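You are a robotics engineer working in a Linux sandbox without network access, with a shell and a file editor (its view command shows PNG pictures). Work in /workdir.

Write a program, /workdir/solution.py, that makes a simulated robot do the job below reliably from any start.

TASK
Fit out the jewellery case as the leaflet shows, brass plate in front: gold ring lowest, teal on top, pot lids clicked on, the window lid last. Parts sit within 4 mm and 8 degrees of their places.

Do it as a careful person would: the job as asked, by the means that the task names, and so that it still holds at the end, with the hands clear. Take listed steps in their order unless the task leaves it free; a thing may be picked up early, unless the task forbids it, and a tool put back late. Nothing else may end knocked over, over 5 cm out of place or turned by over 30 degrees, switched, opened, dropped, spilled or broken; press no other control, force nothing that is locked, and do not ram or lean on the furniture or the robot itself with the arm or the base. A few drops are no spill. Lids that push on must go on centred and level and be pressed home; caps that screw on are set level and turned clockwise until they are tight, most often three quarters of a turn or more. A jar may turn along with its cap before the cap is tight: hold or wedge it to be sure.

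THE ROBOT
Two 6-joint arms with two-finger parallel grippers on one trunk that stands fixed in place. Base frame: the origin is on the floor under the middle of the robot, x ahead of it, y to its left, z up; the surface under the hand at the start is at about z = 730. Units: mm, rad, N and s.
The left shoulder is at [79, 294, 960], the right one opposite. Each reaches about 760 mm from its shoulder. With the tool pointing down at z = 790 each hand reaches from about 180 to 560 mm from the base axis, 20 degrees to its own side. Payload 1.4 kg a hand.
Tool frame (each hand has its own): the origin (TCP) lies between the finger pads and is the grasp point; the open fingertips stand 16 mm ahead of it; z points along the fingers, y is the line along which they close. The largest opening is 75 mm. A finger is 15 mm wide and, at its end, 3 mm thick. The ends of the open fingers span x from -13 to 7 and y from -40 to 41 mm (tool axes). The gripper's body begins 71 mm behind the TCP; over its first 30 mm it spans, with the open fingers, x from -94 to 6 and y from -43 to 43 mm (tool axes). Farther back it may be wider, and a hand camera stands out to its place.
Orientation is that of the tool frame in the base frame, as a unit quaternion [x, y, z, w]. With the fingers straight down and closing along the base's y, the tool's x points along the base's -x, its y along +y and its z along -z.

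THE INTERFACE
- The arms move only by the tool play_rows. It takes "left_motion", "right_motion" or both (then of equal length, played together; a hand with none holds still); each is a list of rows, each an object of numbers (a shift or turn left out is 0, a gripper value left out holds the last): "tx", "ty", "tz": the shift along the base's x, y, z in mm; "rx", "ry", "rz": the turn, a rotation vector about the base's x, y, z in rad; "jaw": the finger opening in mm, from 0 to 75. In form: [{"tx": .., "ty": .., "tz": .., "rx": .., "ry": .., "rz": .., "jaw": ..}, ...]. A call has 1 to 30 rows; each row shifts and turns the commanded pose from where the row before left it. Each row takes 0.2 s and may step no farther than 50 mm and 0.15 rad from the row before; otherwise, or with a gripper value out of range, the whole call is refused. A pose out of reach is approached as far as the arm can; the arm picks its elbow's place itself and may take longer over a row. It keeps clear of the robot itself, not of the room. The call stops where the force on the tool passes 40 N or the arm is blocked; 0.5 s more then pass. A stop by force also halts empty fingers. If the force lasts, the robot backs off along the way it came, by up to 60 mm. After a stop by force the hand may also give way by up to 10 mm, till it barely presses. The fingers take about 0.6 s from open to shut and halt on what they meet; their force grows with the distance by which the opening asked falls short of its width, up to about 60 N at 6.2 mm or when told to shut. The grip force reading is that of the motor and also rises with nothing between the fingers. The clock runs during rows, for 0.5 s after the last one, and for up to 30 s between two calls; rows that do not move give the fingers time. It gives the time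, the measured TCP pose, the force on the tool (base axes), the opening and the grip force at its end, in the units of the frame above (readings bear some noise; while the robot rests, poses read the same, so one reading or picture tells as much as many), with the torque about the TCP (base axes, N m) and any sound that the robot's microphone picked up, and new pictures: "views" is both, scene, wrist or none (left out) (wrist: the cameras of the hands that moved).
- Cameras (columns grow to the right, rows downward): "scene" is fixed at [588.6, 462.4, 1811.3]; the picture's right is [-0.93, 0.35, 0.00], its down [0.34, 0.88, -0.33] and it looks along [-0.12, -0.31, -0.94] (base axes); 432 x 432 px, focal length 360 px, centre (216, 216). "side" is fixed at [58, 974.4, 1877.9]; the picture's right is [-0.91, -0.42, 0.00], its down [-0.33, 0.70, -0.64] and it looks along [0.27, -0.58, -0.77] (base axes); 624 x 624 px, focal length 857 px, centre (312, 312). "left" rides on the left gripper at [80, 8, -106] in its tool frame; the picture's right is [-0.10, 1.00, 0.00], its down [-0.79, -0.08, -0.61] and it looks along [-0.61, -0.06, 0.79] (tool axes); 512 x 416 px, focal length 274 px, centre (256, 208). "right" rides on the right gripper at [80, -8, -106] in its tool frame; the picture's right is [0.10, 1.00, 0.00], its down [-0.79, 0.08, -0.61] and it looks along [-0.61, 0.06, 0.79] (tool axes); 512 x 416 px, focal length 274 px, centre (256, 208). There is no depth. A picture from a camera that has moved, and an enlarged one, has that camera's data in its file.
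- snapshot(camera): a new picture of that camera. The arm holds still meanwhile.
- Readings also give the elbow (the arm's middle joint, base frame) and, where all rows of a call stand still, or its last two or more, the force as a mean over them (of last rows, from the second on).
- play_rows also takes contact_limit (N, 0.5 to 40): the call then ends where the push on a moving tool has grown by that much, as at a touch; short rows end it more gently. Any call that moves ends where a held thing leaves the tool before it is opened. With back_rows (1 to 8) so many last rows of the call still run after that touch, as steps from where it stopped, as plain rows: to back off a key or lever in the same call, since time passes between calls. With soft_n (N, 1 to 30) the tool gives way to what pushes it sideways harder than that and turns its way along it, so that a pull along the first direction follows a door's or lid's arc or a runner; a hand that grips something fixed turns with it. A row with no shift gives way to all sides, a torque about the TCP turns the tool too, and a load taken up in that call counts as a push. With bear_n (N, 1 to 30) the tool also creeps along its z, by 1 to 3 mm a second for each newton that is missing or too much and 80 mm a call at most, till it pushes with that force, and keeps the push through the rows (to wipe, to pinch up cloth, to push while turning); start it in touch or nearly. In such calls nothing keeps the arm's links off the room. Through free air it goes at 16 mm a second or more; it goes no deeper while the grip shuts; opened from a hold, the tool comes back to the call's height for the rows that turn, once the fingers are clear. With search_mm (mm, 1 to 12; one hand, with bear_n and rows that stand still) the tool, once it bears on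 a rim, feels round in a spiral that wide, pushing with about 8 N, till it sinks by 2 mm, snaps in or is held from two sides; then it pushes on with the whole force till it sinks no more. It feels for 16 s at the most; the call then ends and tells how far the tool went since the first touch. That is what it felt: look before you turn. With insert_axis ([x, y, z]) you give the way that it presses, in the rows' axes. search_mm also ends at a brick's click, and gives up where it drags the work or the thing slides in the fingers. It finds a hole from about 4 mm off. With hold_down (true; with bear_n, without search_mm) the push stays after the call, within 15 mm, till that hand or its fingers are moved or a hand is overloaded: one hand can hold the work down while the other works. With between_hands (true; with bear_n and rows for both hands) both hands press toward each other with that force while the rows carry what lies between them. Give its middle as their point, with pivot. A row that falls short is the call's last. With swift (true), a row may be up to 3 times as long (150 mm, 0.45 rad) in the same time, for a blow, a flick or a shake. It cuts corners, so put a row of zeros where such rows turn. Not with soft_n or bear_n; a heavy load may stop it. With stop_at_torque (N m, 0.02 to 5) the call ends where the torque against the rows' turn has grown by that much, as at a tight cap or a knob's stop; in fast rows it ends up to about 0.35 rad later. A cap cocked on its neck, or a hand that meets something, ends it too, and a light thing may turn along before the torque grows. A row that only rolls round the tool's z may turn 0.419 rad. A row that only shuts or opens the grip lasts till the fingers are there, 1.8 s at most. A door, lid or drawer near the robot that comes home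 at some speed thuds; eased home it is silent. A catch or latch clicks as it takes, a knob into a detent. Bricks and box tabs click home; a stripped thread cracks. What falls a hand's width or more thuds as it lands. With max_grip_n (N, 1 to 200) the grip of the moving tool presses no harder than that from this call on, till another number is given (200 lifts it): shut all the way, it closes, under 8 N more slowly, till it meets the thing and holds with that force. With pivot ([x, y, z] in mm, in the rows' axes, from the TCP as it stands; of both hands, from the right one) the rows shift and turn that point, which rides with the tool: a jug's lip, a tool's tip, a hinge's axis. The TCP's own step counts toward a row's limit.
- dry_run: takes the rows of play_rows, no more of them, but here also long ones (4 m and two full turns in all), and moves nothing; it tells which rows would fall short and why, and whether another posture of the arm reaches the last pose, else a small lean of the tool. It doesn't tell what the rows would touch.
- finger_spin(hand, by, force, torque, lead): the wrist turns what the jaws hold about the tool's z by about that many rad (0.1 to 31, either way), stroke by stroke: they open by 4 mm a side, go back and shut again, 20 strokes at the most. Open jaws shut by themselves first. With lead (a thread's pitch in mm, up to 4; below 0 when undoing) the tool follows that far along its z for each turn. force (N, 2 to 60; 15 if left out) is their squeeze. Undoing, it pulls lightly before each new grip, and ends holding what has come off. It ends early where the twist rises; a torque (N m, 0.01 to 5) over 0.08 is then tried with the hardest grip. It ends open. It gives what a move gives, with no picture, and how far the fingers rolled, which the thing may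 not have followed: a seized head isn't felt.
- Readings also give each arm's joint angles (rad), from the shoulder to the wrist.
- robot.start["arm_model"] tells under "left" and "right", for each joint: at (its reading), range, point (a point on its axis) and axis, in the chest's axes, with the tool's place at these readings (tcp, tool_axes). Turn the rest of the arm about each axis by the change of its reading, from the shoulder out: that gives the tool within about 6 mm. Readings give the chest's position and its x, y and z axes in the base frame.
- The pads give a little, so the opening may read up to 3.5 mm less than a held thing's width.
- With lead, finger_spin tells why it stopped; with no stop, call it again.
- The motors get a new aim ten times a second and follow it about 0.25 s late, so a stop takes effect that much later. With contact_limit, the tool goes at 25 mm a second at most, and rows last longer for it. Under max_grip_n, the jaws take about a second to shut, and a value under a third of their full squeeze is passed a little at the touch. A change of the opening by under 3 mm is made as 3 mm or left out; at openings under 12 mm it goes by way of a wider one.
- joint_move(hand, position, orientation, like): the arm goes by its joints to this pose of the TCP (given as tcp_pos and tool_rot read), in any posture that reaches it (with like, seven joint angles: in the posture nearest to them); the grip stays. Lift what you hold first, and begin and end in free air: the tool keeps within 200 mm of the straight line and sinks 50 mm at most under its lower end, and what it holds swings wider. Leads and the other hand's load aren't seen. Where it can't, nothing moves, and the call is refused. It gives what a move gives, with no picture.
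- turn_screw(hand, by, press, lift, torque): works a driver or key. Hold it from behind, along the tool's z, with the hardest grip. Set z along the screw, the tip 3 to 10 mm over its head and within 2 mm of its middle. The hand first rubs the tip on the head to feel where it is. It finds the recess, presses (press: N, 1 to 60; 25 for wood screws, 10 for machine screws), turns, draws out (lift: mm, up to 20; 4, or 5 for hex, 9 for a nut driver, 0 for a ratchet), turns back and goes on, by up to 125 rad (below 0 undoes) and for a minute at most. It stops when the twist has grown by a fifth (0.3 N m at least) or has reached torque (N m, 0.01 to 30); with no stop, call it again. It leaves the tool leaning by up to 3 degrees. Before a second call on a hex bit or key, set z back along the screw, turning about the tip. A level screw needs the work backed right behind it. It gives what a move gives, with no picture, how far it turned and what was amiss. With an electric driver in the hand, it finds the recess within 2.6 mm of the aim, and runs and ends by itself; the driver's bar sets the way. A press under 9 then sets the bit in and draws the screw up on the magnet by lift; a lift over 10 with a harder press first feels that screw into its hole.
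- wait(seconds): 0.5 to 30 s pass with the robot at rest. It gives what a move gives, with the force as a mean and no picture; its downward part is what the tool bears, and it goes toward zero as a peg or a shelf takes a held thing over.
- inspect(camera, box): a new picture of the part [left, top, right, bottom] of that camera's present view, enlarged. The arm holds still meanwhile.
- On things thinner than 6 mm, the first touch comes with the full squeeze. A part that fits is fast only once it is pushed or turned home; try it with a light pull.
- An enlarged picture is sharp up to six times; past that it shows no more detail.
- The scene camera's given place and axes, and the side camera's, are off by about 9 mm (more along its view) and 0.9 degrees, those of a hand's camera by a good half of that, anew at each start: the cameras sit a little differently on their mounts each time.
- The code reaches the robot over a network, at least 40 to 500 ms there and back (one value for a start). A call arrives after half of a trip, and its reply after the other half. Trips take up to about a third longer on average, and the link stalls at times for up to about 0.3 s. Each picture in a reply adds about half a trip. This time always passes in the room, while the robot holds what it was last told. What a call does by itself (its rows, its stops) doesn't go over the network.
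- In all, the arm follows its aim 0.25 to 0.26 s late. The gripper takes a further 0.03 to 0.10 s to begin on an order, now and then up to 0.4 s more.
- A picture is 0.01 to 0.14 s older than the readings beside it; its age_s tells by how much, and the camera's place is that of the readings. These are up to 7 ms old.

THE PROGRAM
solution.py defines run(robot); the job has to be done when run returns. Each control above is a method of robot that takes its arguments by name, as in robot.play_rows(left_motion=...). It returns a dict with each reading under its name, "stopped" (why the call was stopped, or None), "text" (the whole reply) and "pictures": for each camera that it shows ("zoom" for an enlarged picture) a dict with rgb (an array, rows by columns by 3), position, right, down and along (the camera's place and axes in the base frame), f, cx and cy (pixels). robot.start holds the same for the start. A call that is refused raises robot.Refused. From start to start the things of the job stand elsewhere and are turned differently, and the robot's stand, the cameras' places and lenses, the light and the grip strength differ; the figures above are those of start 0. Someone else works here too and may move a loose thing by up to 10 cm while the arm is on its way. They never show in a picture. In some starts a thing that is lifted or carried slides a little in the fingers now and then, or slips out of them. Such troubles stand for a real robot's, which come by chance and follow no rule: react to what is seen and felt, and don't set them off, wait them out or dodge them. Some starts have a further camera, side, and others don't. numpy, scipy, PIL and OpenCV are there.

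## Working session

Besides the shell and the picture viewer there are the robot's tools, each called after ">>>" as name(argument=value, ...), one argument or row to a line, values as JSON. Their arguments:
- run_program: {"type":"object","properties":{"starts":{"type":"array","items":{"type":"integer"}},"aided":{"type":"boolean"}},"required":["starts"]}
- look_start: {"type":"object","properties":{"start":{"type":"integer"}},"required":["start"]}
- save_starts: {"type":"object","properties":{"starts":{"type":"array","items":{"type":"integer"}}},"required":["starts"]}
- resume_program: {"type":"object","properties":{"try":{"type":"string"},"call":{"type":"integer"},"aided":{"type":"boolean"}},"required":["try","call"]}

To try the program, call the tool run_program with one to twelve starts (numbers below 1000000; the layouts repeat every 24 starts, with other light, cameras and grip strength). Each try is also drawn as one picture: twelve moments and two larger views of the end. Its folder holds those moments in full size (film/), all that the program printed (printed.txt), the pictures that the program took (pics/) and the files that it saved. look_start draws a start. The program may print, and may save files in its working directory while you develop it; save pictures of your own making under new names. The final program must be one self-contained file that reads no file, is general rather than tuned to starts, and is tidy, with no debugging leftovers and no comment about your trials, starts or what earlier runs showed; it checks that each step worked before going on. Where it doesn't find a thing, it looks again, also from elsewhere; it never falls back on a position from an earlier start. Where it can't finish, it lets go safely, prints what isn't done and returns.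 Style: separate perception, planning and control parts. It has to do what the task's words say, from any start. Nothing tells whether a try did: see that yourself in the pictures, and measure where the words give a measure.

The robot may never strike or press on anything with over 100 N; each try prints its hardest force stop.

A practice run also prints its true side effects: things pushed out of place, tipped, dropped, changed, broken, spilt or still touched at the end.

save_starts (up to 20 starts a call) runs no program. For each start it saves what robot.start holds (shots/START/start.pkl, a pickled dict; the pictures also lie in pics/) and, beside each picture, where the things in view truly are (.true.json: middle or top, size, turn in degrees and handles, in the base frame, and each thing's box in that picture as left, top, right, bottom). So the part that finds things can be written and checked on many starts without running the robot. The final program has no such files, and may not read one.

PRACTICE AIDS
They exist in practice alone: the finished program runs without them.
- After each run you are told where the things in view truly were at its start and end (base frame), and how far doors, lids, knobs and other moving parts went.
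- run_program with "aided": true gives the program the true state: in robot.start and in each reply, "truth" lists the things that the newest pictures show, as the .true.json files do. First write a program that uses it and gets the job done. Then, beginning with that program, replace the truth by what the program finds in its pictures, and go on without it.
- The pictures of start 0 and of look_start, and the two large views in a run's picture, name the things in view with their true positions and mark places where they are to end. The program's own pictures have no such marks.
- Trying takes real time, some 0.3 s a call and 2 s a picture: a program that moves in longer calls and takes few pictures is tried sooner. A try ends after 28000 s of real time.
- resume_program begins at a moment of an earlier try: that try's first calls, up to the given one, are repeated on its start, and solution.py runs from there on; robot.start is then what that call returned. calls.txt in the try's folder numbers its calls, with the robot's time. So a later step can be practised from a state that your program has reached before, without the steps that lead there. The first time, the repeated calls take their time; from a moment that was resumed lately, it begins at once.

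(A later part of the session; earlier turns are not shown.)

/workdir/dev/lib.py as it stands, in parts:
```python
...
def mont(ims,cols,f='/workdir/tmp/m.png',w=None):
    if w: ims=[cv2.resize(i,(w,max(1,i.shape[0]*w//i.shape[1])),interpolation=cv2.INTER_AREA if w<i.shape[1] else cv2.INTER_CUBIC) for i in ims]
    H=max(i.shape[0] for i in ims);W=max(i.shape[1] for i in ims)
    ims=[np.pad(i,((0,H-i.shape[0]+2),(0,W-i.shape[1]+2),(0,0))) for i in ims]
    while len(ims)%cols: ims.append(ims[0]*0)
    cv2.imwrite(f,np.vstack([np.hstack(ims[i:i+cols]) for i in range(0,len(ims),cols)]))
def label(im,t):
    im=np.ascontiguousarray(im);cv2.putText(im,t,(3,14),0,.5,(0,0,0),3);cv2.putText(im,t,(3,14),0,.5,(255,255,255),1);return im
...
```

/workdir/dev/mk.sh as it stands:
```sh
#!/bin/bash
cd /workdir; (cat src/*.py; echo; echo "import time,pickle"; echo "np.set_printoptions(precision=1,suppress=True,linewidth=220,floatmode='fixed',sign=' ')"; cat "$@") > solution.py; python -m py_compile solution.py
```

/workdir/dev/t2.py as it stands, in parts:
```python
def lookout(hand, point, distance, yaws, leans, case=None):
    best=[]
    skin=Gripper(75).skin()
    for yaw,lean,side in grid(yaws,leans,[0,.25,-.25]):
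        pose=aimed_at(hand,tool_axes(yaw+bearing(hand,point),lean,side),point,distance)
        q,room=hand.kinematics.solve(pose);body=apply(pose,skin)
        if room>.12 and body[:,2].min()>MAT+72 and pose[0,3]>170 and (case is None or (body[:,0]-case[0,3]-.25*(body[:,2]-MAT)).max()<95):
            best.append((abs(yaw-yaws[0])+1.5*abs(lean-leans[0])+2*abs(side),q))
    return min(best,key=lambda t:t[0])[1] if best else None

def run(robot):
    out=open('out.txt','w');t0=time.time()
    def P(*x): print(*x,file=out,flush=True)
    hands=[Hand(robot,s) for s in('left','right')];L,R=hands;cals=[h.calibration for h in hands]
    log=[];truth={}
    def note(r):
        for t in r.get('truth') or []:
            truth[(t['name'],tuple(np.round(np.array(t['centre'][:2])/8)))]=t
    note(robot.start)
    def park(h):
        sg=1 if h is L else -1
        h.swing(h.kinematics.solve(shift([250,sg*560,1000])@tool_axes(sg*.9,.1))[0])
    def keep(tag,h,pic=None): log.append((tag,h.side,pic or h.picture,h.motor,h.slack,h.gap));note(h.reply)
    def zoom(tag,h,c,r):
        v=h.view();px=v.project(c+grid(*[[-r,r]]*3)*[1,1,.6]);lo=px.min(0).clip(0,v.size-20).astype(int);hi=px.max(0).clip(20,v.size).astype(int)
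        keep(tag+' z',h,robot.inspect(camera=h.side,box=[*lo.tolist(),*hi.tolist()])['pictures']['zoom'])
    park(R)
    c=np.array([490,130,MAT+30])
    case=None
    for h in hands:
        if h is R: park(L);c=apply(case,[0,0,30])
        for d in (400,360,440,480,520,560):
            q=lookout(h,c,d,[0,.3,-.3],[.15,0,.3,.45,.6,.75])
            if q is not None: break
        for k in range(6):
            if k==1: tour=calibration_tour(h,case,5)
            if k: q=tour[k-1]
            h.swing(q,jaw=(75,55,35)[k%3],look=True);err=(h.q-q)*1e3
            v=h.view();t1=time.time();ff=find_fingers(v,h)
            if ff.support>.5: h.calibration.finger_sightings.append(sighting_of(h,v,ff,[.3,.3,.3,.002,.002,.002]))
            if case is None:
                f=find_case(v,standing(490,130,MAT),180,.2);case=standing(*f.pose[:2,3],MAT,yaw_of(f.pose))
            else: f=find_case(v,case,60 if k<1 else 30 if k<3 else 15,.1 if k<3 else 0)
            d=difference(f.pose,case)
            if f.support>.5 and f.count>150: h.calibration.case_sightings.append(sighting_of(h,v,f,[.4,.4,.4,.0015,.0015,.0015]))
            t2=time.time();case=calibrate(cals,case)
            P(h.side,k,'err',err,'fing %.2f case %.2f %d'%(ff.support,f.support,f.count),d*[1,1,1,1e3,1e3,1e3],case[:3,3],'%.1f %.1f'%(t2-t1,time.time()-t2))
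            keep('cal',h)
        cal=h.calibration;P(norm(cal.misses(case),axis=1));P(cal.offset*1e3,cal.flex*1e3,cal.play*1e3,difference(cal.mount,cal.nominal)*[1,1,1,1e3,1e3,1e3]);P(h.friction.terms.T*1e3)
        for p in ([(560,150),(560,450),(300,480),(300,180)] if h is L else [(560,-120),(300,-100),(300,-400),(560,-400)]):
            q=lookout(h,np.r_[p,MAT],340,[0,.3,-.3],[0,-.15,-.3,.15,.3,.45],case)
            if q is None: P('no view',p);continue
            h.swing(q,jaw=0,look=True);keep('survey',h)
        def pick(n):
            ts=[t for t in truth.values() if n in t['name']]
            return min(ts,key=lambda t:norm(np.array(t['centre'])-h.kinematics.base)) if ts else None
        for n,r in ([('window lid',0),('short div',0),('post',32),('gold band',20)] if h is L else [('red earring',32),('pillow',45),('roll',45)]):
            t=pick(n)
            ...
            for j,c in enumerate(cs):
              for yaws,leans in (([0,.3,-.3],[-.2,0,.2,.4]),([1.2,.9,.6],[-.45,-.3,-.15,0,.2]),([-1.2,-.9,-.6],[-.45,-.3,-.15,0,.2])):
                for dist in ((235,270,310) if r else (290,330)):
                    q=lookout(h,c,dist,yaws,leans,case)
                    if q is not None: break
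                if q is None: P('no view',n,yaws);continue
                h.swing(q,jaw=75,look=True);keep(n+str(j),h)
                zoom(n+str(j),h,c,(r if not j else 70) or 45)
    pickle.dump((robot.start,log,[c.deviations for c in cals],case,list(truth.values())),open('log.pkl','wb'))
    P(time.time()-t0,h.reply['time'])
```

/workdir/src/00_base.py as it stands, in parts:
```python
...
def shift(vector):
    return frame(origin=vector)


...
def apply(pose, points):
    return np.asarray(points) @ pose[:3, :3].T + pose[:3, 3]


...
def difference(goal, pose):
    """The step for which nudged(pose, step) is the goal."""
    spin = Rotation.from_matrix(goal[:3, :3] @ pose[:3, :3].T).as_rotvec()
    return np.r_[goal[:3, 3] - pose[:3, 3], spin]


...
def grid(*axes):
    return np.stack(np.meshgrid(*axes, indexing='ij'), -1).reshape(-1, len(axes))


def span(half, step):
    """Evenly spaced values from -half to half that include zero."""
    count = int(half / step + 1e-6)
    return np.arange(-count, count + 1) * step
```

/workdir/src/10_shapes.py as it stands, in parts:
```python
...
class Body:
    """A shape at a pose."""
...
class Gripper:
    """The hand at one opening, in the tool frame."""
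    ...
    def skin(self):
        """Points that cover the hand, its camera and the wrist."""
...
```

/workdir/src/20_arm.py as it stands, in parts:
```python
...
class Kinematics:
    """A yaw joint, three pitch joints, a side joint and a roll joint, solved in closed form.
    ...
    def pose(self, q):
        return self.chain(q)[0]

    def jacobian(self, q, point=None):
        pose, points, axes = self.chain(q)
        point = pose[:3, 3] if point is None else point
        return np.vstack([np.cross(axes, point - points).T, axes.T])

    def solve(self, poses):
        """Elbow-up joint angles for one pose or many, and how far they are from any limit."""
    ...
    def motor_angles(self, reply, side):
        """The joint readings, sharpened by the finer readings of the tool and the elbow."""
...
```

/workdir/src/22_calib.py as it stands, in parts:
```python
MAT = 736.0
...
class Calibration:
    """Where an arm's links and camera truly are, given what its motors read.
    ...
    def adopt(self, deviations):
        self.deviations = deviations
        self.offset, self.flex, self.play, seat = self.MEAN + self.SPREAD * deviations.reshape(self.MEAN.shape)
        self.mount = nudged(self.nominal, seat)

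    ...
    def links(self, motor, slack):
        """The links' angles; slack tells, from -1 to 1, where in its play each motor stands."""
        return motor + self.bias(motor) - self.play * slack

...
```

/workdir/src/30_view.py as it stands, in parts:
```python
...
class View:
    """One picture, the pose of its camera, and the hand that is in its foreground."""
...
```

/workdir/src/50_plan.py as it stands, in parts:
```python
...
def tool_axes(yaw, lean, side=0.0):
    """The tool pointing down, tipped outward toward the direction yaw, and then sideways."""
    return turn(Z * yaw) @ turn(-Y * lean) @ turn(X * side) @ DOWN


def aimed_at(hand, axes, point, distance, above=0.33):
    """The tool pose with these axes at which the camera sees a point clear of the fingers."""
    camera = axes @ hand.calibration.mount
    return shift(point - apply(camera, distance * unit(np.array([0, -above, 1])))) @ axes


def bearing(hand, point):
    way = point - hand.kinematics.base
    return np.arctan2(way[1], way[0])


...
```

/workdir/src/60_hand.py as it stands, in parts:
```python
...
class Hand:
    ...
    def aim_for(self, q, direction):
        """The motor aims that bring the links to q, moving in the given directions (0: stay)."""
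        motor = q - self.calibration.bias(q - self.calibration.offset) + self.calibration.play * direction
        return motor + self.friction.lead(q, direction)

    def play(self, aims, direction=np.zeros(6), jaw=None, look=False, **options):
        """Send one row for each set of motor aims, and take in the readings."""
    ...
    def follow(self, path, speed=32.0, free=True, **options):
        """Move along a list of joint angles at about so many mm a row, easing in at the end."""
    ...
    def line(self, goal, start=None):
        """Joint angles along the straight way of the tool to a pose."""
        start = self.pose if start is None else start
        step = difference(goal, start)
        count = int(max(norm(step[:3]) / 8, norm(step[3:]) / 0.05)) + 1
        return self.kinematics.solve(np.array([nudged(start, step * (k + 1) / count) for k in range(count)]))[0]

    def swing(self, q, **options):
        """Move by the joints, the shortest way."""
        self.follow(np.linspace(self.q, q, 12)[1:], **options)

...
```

```bash
cd /workdir && for s in 0 3 13; do cut -c1-200 runs/014_start$s/out.txt; done
cat > dev/data.py <<'E'
exec(open('/workdir/dev/lib.py').read())
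def load(run):
    start,log,devs,case,truth=pickle.load(open(f'/workdir/runs/{run}/log.pkl','rb'))
    cal={}
    for s,d in zip(('left','right'),devs):
        k=Kinematics(start,s);cal[s]=Calibration(k,start,s);cal[s].adopt(d)
    views=[]
    for tag,s,pic,motor,slack,gap in log:
        c=cal[s];pose=c.kinematics.pose(c.links(motor,slack))
        v=View(pic,pose@c.mount,Body(Gripper(gap),pose));v.tag=tag;v.side=s;views.append(v)
    return views,case,truth
E
python - <<'E'
exec(open('/workdir/dev/data.py').read())
V,case,T=load('014_start0')
print([(v.tag,v.rgb.shape[:2],round(v.focal)) for v in V if v.tag.endswith('z')])
mont([label(v.rgb[:,:,::-1],v.side) for v in V if v.tag=='survey'],4,w=480)
E
```

```text
left 0 err [ 2.8  7.5  6.2  3.0  2.7  3.3] fing 0.86 case 0.86 564 [  0.0   0.0   2.1  22.3 -28.2   0.0] [ 532.1  160.6  735.5] 2.6 0.1
left 1 err [ -1.2 -10.8   5.4  -3.9  -4.6  -0.9] fing 0.86 case 0.79 677 [ -1.7   3.6  -2.6   3.8 -14.3   5.1] [ 528.4  163.7  736.3] 0.6 0.2
left 2 err [ 3.5 10.4 -9.9 10.6  1.8  5.7] fing 0.84 case 0.84 558 [ 0.4 -1.8  0.4 -0.3 -3.3 -3.1] [ 529.5  163.4  736.1] 1.0 0.2
left 3 err [-2.0  4.6 -9.6  9.7 -1.3 -5.5] fing 0.81 case 0.79 657 [-0.8  1.3 -0.0 -0.2 10.1  3.1] [ 531.3  163.9  736.4] 0.6 0.2
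left 4 err [  0.2  -6.0  13.3 -12.6   5.9   7.1] fing 0.85 case 0.78 795 [-0.1  0.0 -0.2 -0.2  0.6 -1.1] [ 531.2  164.0  736.5] 0.6 0.2
left 5 err [-3.8 -5.9  3.0  1.2 -3.8 -1.1] fing 0.89 case 0.84 461 [ 0.9  0.8  0.6 -0.8  0.7  4.4] [ 531.4  164.0  736.7] 0.5 0.4
[ 1.5  1.7  1.8  1.7  0.5  2.3  0.7  0.4  1.2  1.2  0.5  0.5]
[ -0.0  -2.2 -11.9  38.5  18.9 -38.7] [-0.0  0.4  1.4  8.3 -2.8  0.0] [ 2.7  1.7  1.0  1.6  2.1  1.7] [ 1.5 -0.2  2.6  6.2 -3.3 -0.8]
[[ 6.4 30.0 21.6 24.5 17.5 12.2]
 [-0.3 -2.5 -0.9 -3.1 -0.2 -0.5]
 [ 0.0  1.8  0.0  3.7 -0.0  0.0]
 [ 0.0  0.3  0.0 -3.3 -0.0  0.0]]
right 0 err [  0.5  -6.9   9.8 -10.0   0.5   5.5] fing 0.85 case 0.84 577 [  8.6 -12.3 -20.6 -50.7  31.9  13.1] [ 536.0  180.8  736.8] 0.7 1.8
right 1 err [ 1.4 -4.3  3.7  6.0  5.5 -3.5] fing 0.88 case 0.79 684 [ 2.1  1.8  1.7 -1.3 -2.9 -2.9] [ 536.8  183.9  736.1] 0.9 0.9
right 2 err [-2.4 12.5 -7.9 13.2 -1.2 -1.1] fing 0.89 case 0.79 643 [ 2.4  0.6  1.4 -5.4  3.9 -4.2] [ 536.6  183.2  735.8] 0.6 0.5
right 3 err [-0.0  4.5  5.4 -3.5 -2.9  4.0] fing 0.87 case 0.83 536 [-1.0  0.9  0.2  1.3 -8.1  0.5] [ 536.6  183.4  735.9] 0.7 0.9
right 4 err [ 0.6  3.3 -6.5  2.2  5.7  0.2] fing 0.89 case 0.83 559 [ 0.7 -1.1  0.2 -4.8  4.4 -1.6] [ 536.7  184.2  736.1] 0.6 0.8
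right 5 err [ 2.2  4.5  0.1  2.9 -1.6 -2.4] fing 0.78 case 0.82 468 [ 1.6 -0.3  0.7  2.6 -1.5 -2.7] [ 536.8  184.6  735.9] 0.5 0.7
[ 1.8  2.4  2.0  3.0  2.2  1.3  1.0  0.5  0.6  0.9  0.7  0.8]
[ 20.2 -14.2  -8.3 -26.7 -14.9  -1.8] [-0.0  1.2  1.4 -2.0  7.5  0.0] [ 3.0  1.9  0.3  1.5  2.0  1.9] [ 6.1  5.3  2.5 -1.5 -3.3  3.6]
[[ 5.4 31.9 19.5 18.8 17.9 10.8]
 [-0.1 -5.6 -0.7 -1.3 -0.8 -0.0]
 [ 0.0  3.2  0.0  3.1  0.0  0.0]
 [ 0.0 -1.6 -0.0 -1.1 -0.0 -0.0]]
274.15231680870056 234.6
left 0 err [-1.1 13.7 -3.0  2.0 -0.4  0.4] fing 0.84 case 0.85 601 [ 0.0  0.0 -9.1 -9.5  7.4 -0.0] [ 497.9   77.8  735.6] 2.6 0.2
left 1 err [ 3.0 -9.4  8.7 -2.8  3.9 -5.0] fing 0.83 case 0.80 638 [ -3.6  -7.2   2.4  -4.8 -25.7  -1.3] [ 488.2   69.0  735.5] 0.6 0.2
left 2 err [-2.7  1.0  5.4 -3.3 -2.2  4.1] fing 0.81 case 0.81 527 [-1.0 -0.8 -2.5  6.7  3.5 -1.7] [ 489.1   66.6  734.8] 0.8 0.3
left 3 err [ 0.1 -6.2 -0.6  6.3 -4.4  0.2] fing 0.91 case 0.86 506 [ 1.8 -1.2  0.7  0.4 -1.0 -0.9] [ 489.2   66.4  733.9] 0.8 0.2
left 4 err [ 2.1  0.7  2.4 -4.2  6.5  2.7] fing 0.85 case 0.88 492 [-0.2  0.1  0.8  0.3  5.2  1.7] [ 489.5   66.4  734.6] 0.5 0.3
left 5 err [-0.5 -3.3  4.3 -4.7  0.3 -0.9] fing 0.91 case 0.82 551 [-0.2  0.2  0.5  1.1  8.6 -1.3] [ 490.9   66.3  735.2] 0.5 0.3
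[ 2.5  1.4  2.0  1.0  1.6  2.5  0.7  0.6  0.4  0.3  0.5  0.7]
[ 0.0 -2.6 -4.8 10.7 11.9 64.8] [-0.0  0.5  1.5  5.5 -7.2  0.0] [ 3.7  0.9  1.7  1.1  2.5  1.8] [ 1.4 -1.9 -3.2  1.1 -4.6  1.0]
[[ 7.3 32.9 20.3 23.1 19.4 15.9]
 [-0.4 -4.6 -3.8 -0.0  0.3 -0.3]
 [ 0.0  2.0  0.0  3.1  0.0 -0.0]
 [ 0.0 -0.6  0.0 -3.6 -0.0 -0.0]]
right 0 err [ -1.7 -11.9  16.5 -12.9 -27.9   3.3] fing 0.79 case 0.83 630 [ -7.5 -18.7 -17.2 -29.1  62.5 -27.0] [ 496.1   75.8  735.3] 0.8 0.9
right 1 err [-2.3  6.3 -6.2 -1.8 -2.1 -3.1] fing 0.80 case 0.82 690 [-0.6  3.7  2.2  9.8 -0.8  1.9] [ 496.9   77.2  735.1] 0.7 0.7
right 2 err [ 0.0  4.4  1.1  6.7  2.8 -0.2] fing 0.83 case 0.79 546 [ 0.3  4.5  1.6  7.5  5.8  5.0] [ 497.8   78.6  734.4] 0.6 0.7
right 3 err [ 2.2  4.5 -4.6  1.9  1.3  2.8] fing 0.93 case 0.79 546 [-1.6 -0.1 -3.0 -3.6  7.4  2.9] [ 498.3   79.4  734.3] 1.0 0.7
right 4 err [ 0.3  2.7 -4.1  5.2 -0.7 -2.1] fing 0.78 case 0.81 464 [  1.2   1.7   2.5  13.0   0.2   1.6] [ 498.6   79.7  733.9] 0.7 0.9
right 5 err [ 1.5 -1.6  3.1 -3.6  0.8  1.7] fing 0.84 case 0.83 458 [ 0.7  1.3  1.1  4.4  1.2  2.4] [ 498.7   79.7  733.6] 0.5 0.7
[ 2.6  2.2  2.3  3.0  2.3  2.0  0.9  1.0  1.2  1.5  1.3  0.8]
[ 22.8   0.2 -13.0 -45.1   0.1 -41.3] [-0.0  0.8  1.2  6.3  2.6  0.0] [ 1.7  1.8  0.5  0.5  1.2  1.7] [ 1.5  1.7  1.7  4.3 -0.9 -5.1]
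[[ 7.1 30.3 19.9 18.9 19.0 12.1]
 [-0.2 -3.8 -3.4  1.0 -0.8  0.7]
 [ 0.0  0.9  0.0  1.9  0.0  0.0]
 [ 0.0 -0.9  0.0 -1.8 -0.0  0.0]]
243.69895672798157 193.7
left 0 err [-1.0  4.6  2.7  4.7  2.4  1.3] fing 0.84 case 0.87 429 [  0.0   0.0  -4.5  47.1 -33.7   0.0] [ 584.7  111.4  735.5] 2.8 0.1
left 1 err [-3.4 -1.2 -5.0  2.8 -6.4 -2.0] fing 0.78 case 0.81 811 [-2.8 -1.6 -2.2 -4.3  7.7 -1.7] [ 581.9  110.3  735.8] 0.7 0.2
left 2 err [ 0.1 -3.8 16.8 -6.6  0.0 -3.3] fing 0.91 case 0.80 562 [ 1.3  0.3  1.7  2.3  6.0  4.0] [ 584.1  110.2  735.6] 1.0 0.3
left 3 err [ -0.9   5.8 -10.6  -0.1   3.3   0.7] fing 0.87 case 0.84 474 [ 0.9  1.1  0.5  5.1 -0.9  3.3] [ 584.1  110.3  735.4] 0.6 0.2
left 4 err [-1.6 -1.1  4.6 -4.2 -0.0 -0.0] fing 0.82 case 0.83 547 [ 0.5 -1.5 -0.5 -3.4 -4.7 -2.5] [ 584.6  110.3  735.1] 0.6 0.2
left 5 err [ 2.7 -5.3  9.6 -6.3  4.6  2.4] fing 0.80 case 0.76 540 [-1.3  0.4 -1.6  2.8 -0.2 -0.2] [ 584.6  109.8  735.6] 0.5 0.3
[ 1.3  1.8  1.6  2.1  1.9  1.8  0.6  1.6  0.9  0.7  0.7  0.7]
[  0.0  -1.1  -8.6  29.7  52.5 -18.3] [ 0.0  0.5  1.5  8.8  9.4  0.0] [ 3.4  2.6  0.2  0.9  3.1  2.2] [ 1.5 -0.7 -4.0  4.0 -4.1  1.3]
[[ 6.3 26.8 15.8 24.5 19.0 12.5]
 [ 0.7 -3.3 -4.7 -1.5  0.6  0.5]
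 [ 0.0  1.3  0.0  0.4  0.0  0.0]
 [ 0.0 -0.3  0.0  0.2 -0.0  0.0]]
right 0 err [ -2.3   2.8  -8.6  -2.5 -11.9   6.0] fing 0.84 case 0.83 604 [  6.5  18.0  -7.4  -0.2 -11.0  19.9] [ 588.1  119.7  735.5] 0.7 0.8
right 1 err [ 1.2 -7.4 11.6 -6.6  5.0  5.0] fing 0.88 case 0.83 564 [-1.1  2.9  0.3  0.9  2.1  2.2] [ 588.9  121.7  735.1] 0.8 0.8
right 2 err [ -2.5  12.3 -12.3   8.6  -1.8  -3.8] fing 0.87 case 0.83 584 [-0.0  2.7  2.4  4.2  1.0  0.6] [ 588.4  120.3  735.3] 1.0 0.7
right 3 err [ -0.9  -9.4  16.3 -15.5  -2.9  -2.0] fing 0.78 case 0.80 668 [-1.7  1.4 -0.0  5.5  7.2 -0.3] [ 588.2  119.4  735.2] 0.8 0.9
right 4 err [ 0.4 -0.1 -2.0 -0.3  7.5  0.5] fing 0.85 case 0.87 481 [ 0.1 -1.5  0.9  0.7  0.6 -0.8] [ 588.6  120.6  735.5] 0.7 0.7
right 5 err [ 6.1  6.6 -5.9  7.1  1.8 -3.3] fing 0.84 case 0.82 559 [ 0.7  0.9  0.0  1.7 -4.8  1.1] [ 588.6  120.4  735.3] 0.6 0.5
[ 2.0  1.3  1.2  3.0  1.9  1.3  0.4  0.5  0.9  0.6  0.6  0.5]
[-10.6  -5.3  -1.7  25.0  -4.5 -10.7] [-0.0  0.6  1.6  6.9  2.6  0.0] [ 1.7  2.4  0.3  0.8  1.2  2.0] [-2.2 -3.5 -0.3 -4.1 -2.7  1.5]
[[ 8.1 33.1 19.1 20.3 21.3 17.0]
 [-0.2 -4.2 -5.1  2.4 -0.1 -0.2]
 [ 0.0  2.2  0.0  2.1 -0.0 -0.0]
 [ 0.0 -0.7  0.0  1.0 -0.0  0.0]]
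251.53036618232727 202.9
[('window lid0 z', (416, 512), 920), ('window lid0 z', (416, 512), 1027), ('window lid0 z', (416, 512), 820), ('short div0 z', (416, 512), 845), ('short div0 z', (416, 512), 1076), ('short div0 z', (416, 512), 770), ('post0 z', (416, 512), 1213), ('post0 z', (416, 512), 950), ('post0 z', (416, 512), 1018), ('gold band0 z', (416, 512), 1520), ('gold band0 z', (416, 512), 1500), ('gold band0 z', (416, 512), 1839), ('red earring0 z', (416, 512), 975), ('red earring0 z', (416, 512), 1213), ('red earring0 z', (416, 512), 905), ('red earring1 z', (416, 512), 477), ('red earring1 z', (416, 512), 526), ('red earring1 z', (416, 512), 451), ('pillow0 z', (416, 512), 616), ('pillow0 z', (416, 512), 667), ('pillow0 z', (416, 512), 641), ('roll0 z', (416, 512), 770), ('roll0 z', (416, 512), 717), ('roll0 z', (416, 512), 630)]
```

View /workdir/tmp/m.png

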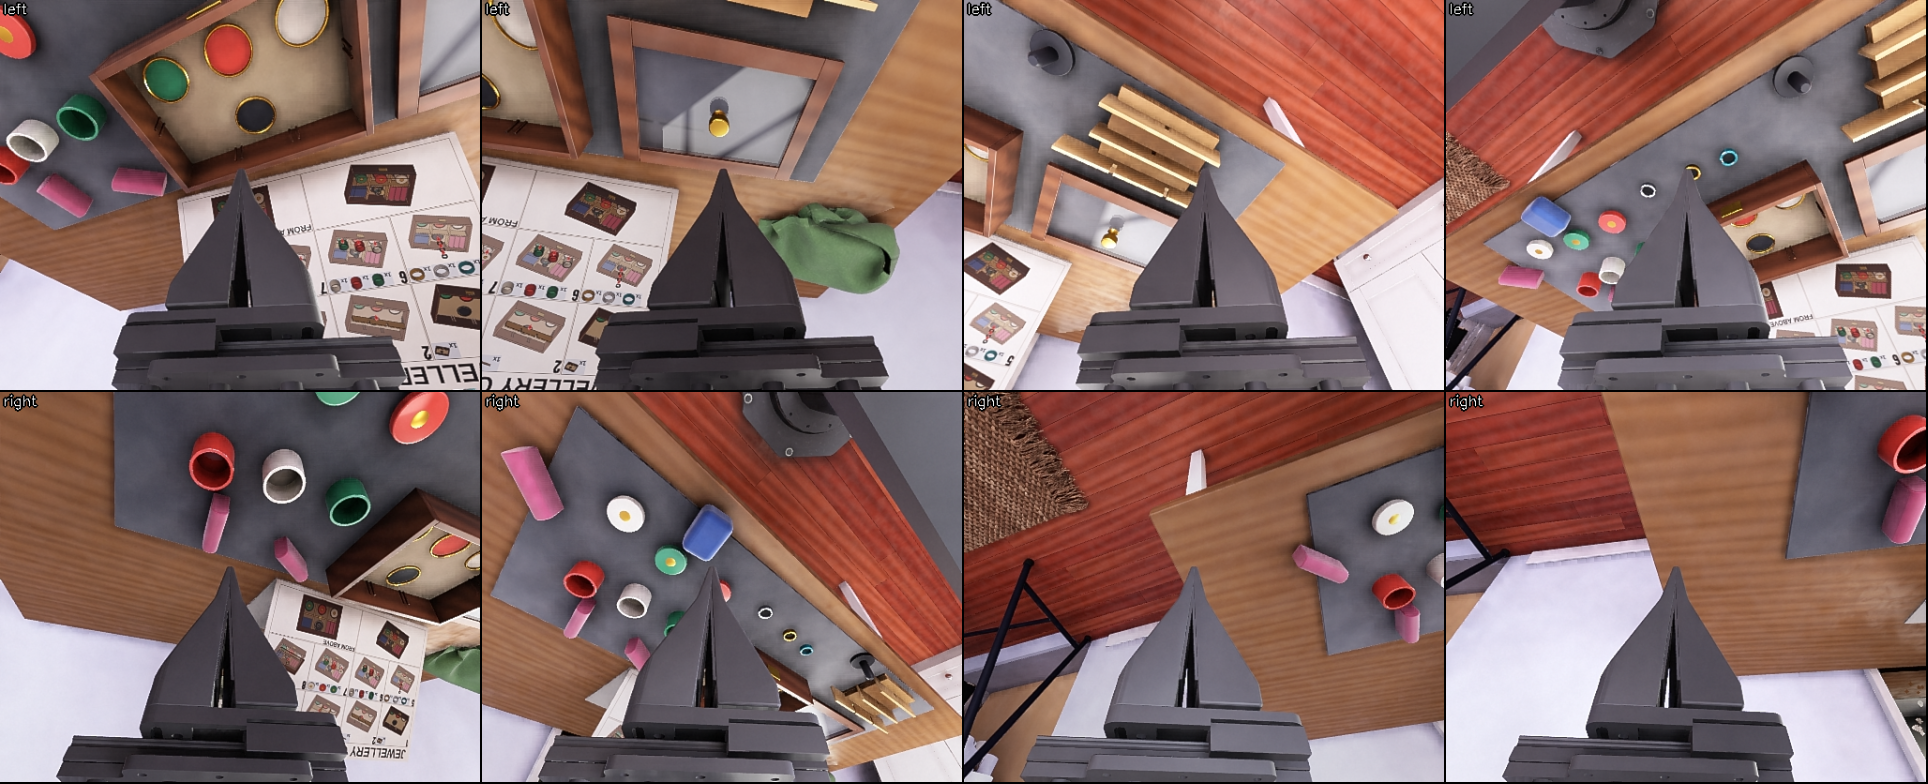

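```bash
cd /workdir && python - <<'E'
exec(open('/workdir/dev/data.py').read())
V,case,T=load('014_start0')
mont([label(cv2.rotate(v.rgb[:,:,::-1],cv2.ROTATE_180),v.tag) for v in V if v.tag.endswith('z')],6,w=330)
E
```

```text
(no output)
```

View /workdir/tmp/m.png

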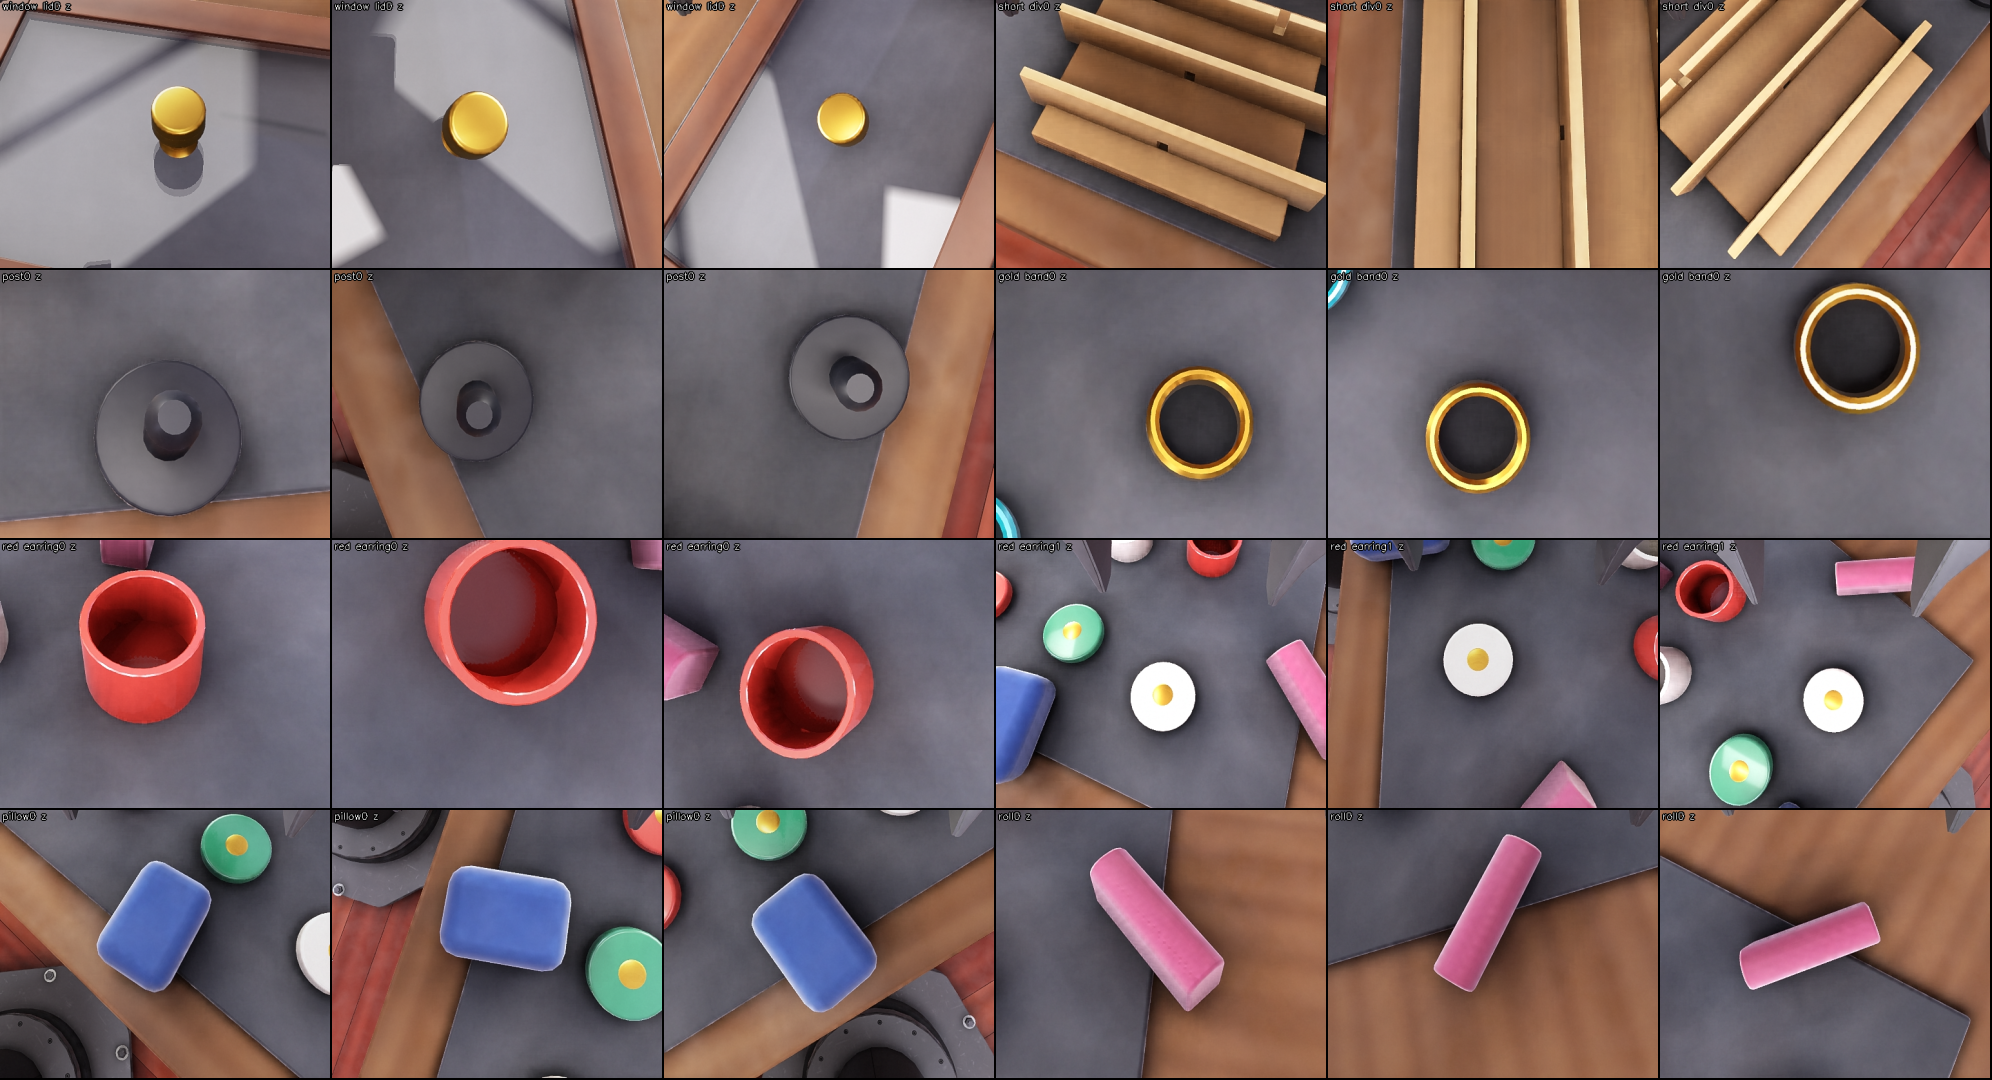

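```bash
cd /workdir && python - <<'E'
exec(open('/workdir/dev/data.py').read())
ims=[]
for r in('014_start3','014_start13'):
    V,case,T=load(r)
    for v in V:
        if v.tag.endswith('z') and (v.tag[:4] in('post','roll','pill') or 'earring1' in v.tag): ims.append(label(cv2.rotate(v.rgb[:,:,::-1],cv2.ROTATE_180),v.tag))
mont(ims,6,w=330)
E
```

```text
(no output)
```

View /workdir/tmp/m.png

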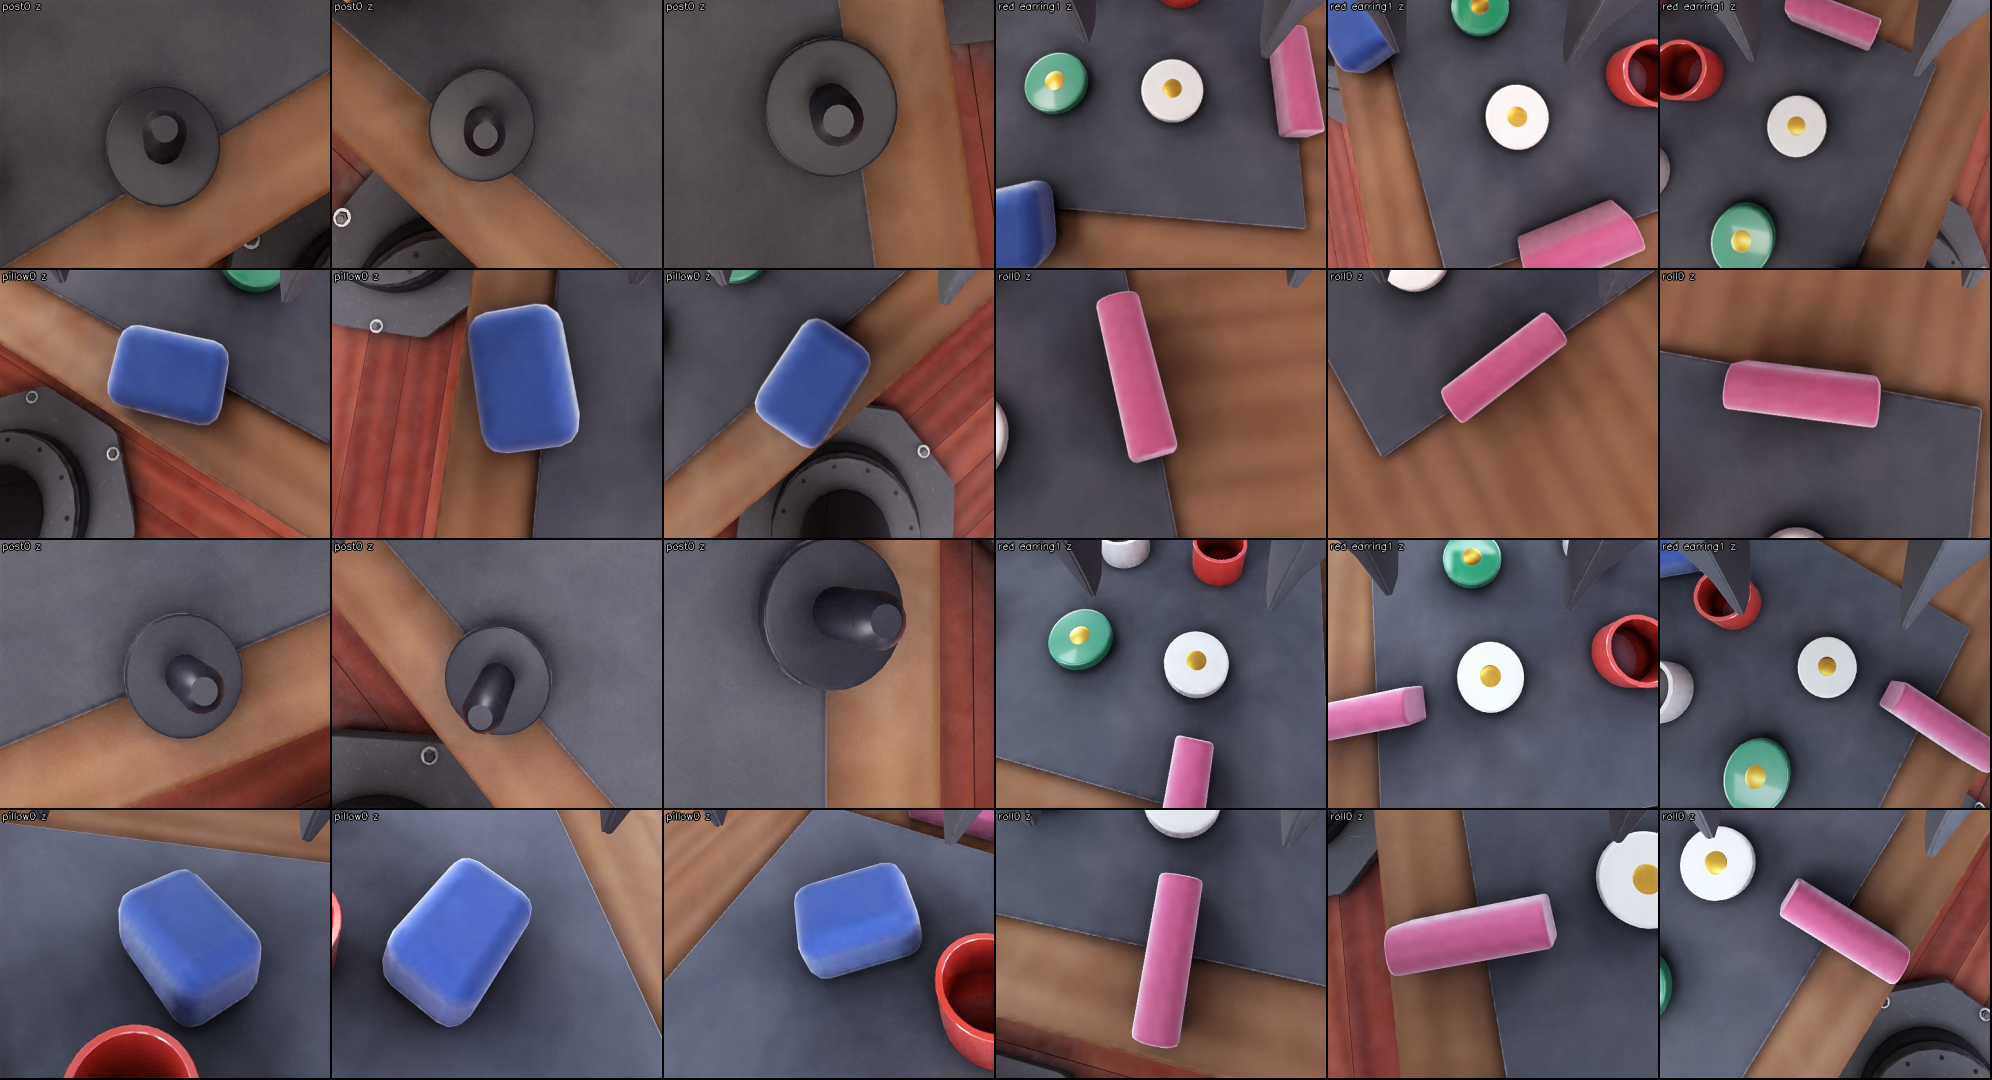

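```bash
cd /workdir && python - <<'E'
s=open('dev/t2.py').read()
a=s.index("        for p in ([(560,150)");b=s.index("    pickle.dump")
s=s[:a]+'''        skin=Gripper(75).skin()
        targets=[((560,450,755),50),((560,365,745),30),((336,305,758),32),((388,141,740),20),((385,447,750),90),((640,170,850),150)] if h is L else [((513,-181,752),32),((335,-99,754),45),((424,-281,754),45),((392,-195,742),45)]
        if h is R: cal0=case
        for c,r in targets:
            c=np.array(c,float)+(case[:3,3]-[540,170,736])*[1,1,0]
            opts=[]
            for yaw,lean,dist in grid(span(1.5,.25),[.5,.6,.7] if r<100 else [.1,.3],[280,330,380]):
                pose=aimed_at(h,tool_axes(yaw+bearing(h,c),lean),c,dist,.12)
                q,room=h.kinematics.solve(pose);body=apply(pose,skin)
                if room>.12 and body[:,2].min()>MAT+70 and body[:,0].min()>130 and (body[:,0]-case[0,3]-.25*(body[:,2]-MAT)).max()<95: opts.append((yaw,lean,dist,q))
            if not opts: P('none',c);continue
            for key in (lambda o:o[0]-3*o[1]+o[2]/200,lambda o:-o[0]-3*o[1]+o[2]/200):
                q=min(opts,key=key)[3];up=h.kinematics.solve(shift(Z*50)@h.pose)[0];h.follow([up,(up+q)/2-[0,.15,0,0,0,0],q],jaw=75,look=True);keep('side',h);zoom('side',h,c,r)
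        if h is L:
            K=np.array([80,80,80,10,10,10.])
            spot=np.array([400,265,MAT])+(case[:3,3]-[540,170,736])*[1,1,0]
            g=shift(spot+Z*(15.8+8))@tool_axes(0,.2)
            def show(tag):
                r=h.reply;P(tag,'d',difference(h.pose,g)*[1,1,1,1e3,1e3,1e3],'lag',(h.aim-h.motor)*1e3,'F',np.array(r.get('left_mean force',r['left_force'])),np.array(r['left_ft_torque'])*10,r['time'],r['stopped'])
            def raw(rows,**kw):
                h.reply=robot.play_rows(left_motion=rows,**kw);h.motor=h.kinematics.motor_angles(h.reply,'left');P(h.reply['text'][:h.reply['text'].find('time:')],'|',[l for l in h.reply['text'].split(chr(10)) if not l.startswith(('left','right','time','chest'))])
            def hover(tag):
                q=h.kinematics.solve(shift([-15,10,60])@g)[0];q0=h.q;h.follow(h.line(h.kinematics.pose(q)),free=False,jaw=0);P(tag,'err',(h.q-q)*1e3,difference(h.pose,h.kinematics.pose(q))*[1,1,1,1e3,1e3,1e3])
            def sync():
                p=h.kinematics.pose(h.aim);t=h.reply['time']
                h.reply=robot.joint_move(hand='left',position=p[:3,3].tolist(),orientation=Rotation.from_matrix(p[:3,:3]).as_quat().tolist(),like=list(h.reply['left_joint angles']))
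                h.motor=h.kinematics.motor_angles(h.reply,'left');show('jm');P(h.reply['time']-t,h.reply['text'][:150])
            h.swing(h.kinematics.solve(shift(Z*120)@g)[0],jaw=0);hover('h0');h.follow(h.line(g),speed=12);show('at')
            try:
                for dz in range(3,45,4):
                    q=h.kinematics.solve(shift(-Z*dz)@g)[0];d=np.sign(q-h.kinematics.solve(g)[0]);h.play([h.aim_for(q,d)]*4,d);show('plain %d'%dz)
                hover('h1');h.follow(h.line(g),speed=12);h.follow(h.line(shift(-Z*11)@g),speed=4,free=False);show('touch');q=h.q;a0=h.aim
                for F in (2,5,10,15,20,25):
                    a=a0+h.kinematics.jacobian(q)[2]*-F/1e3/K;h.play([(h.aim+a)/2]+[a]*4);show('F %d'%F)
            except Trouble as e: P(e)
            h.play([a0]*3);hover('h2');sync();h.follow(h.line(g),speed=12);show('at');hover('h3');h.follow(h.line(g),speed=12)
            raw([{}]*15,bear_n=12,insert_axis=[0,0,-1]);show('bear');raw([{}]*3);show('after');hover('h4');sync();h.follow(h.line(g),speed=12);hover('h5');h.follow(h.line(g),speed=12);show('at')
            raw([{'tz':-4}]*10,contact_limit=3);show('limit');raw([{}]*3);show('after');hover('h6');sync();h.follow(h.line(g),speed=12);show('at');hover('h7')
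            h.follow(h.line(shift(Z*150)@g))
'''+s[b:]
open('dev/t3.py','w').write(s)
E
dev/mk.sh dev/t3.py
```

```text
(no output)
```

>>> run_program(
  starts=[0],
  aided=true,
)

```text
start 0: the program ran to its end; ended at 309 s after 102 calls; force stops 0; side effects: none; picture: runs/015_start0/film.png
truly, at the start (base frame, mm): walnut jewellery case middle [539.0, 170.0, 764.0], turned -89.0 degrees; long divider middle [425.0, 448.0, 758.0], turned -89.0 degrees; short divider middle [385.0, 447.0, 758.0], turned -89.0 degrees; short divider middle [345.0, 447.0, 758.0], turned -89.0 degrees; pink ring roll middle [424.0, -281.0, 754.0], turned 137.0 degrees; pink ring roll middle [612.0, -25.0, 754.0], turned 148.0 degrees; pink ring roll middle [592.0, -152.0, 754.0], turned -84.0 degrees; blue watch pillow middle [335.0, -99.0, 754.0], turned -171.0 degrees; black ring post middle [336.0, 305.0, 758.0], turned -35.0 degrees; gold band ring middle [388.0, 141.0, 740.0], turned 149.0 degrees; silver band ring middle [381.0, 67.0, 740.0], turned -89.0 degrees; teal band ring middle [392.0, 197.0, 740.0], turned 89.0 degrees; white earring pot middle [499.0, -106.0, 752.0], turned -89.0 degrees; red earring pot middle [513.0, -181.0, 752.0], turned 179.0 degrees; green earring pot middle [498.0, -21.0, 752.0], turned -89.0 degrees; window lid middle [560.0, 450.0, 755.0], turned -89.0 degrees
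truly, at the end (base frame, mm): walnut jewellery case middle [539.0, 170.0, 764.0], turned -89.0 degrees; long divider middle [425.0, 448.0, 758.0], turned -89.0 degrees; short divider middle [385.0, 447.0, 758.0], turned -89.0 degrees; short divider middle [345.0, 447.0, 758.0], turned -89.0 degrees; pink ring roll middle [424.0, -281.0, 754.0], turned 137.0 degrees; pink ring roll middle [612.0, -25.0, 754.0], turned 148.0 degrees; pink ring roll middle [592.0, -152.0, 754.0], turned -84.0 degrees; blue watch pillow middle [335.0, -99.0, 754.0], turned -171.0 degrees; black ring post middle [336.0, 305.0, 758.0], turned -35.0 degrees; gold band ring middle [388.0, 141.0, 740.0], turned 149.0 degrees; silver band ring middle [381.0, 67.0, 740.0], turned -89.0 degrees; teal band ring middle [392.0, 197.0, 740.0], turned 89.0 degrees; white earring pot middle [499.0, -106.0, 752.0], turned -89.0 degrees; red earring pot middle [513.0, -181.0, 752.0], turned 179.0 degrees; green earring pot middle [498.0, -21.0, 752.0], turned -89.0 degrees; window lid middle [560.0, 450.0, 755.0], turned -89.0 degrees
```

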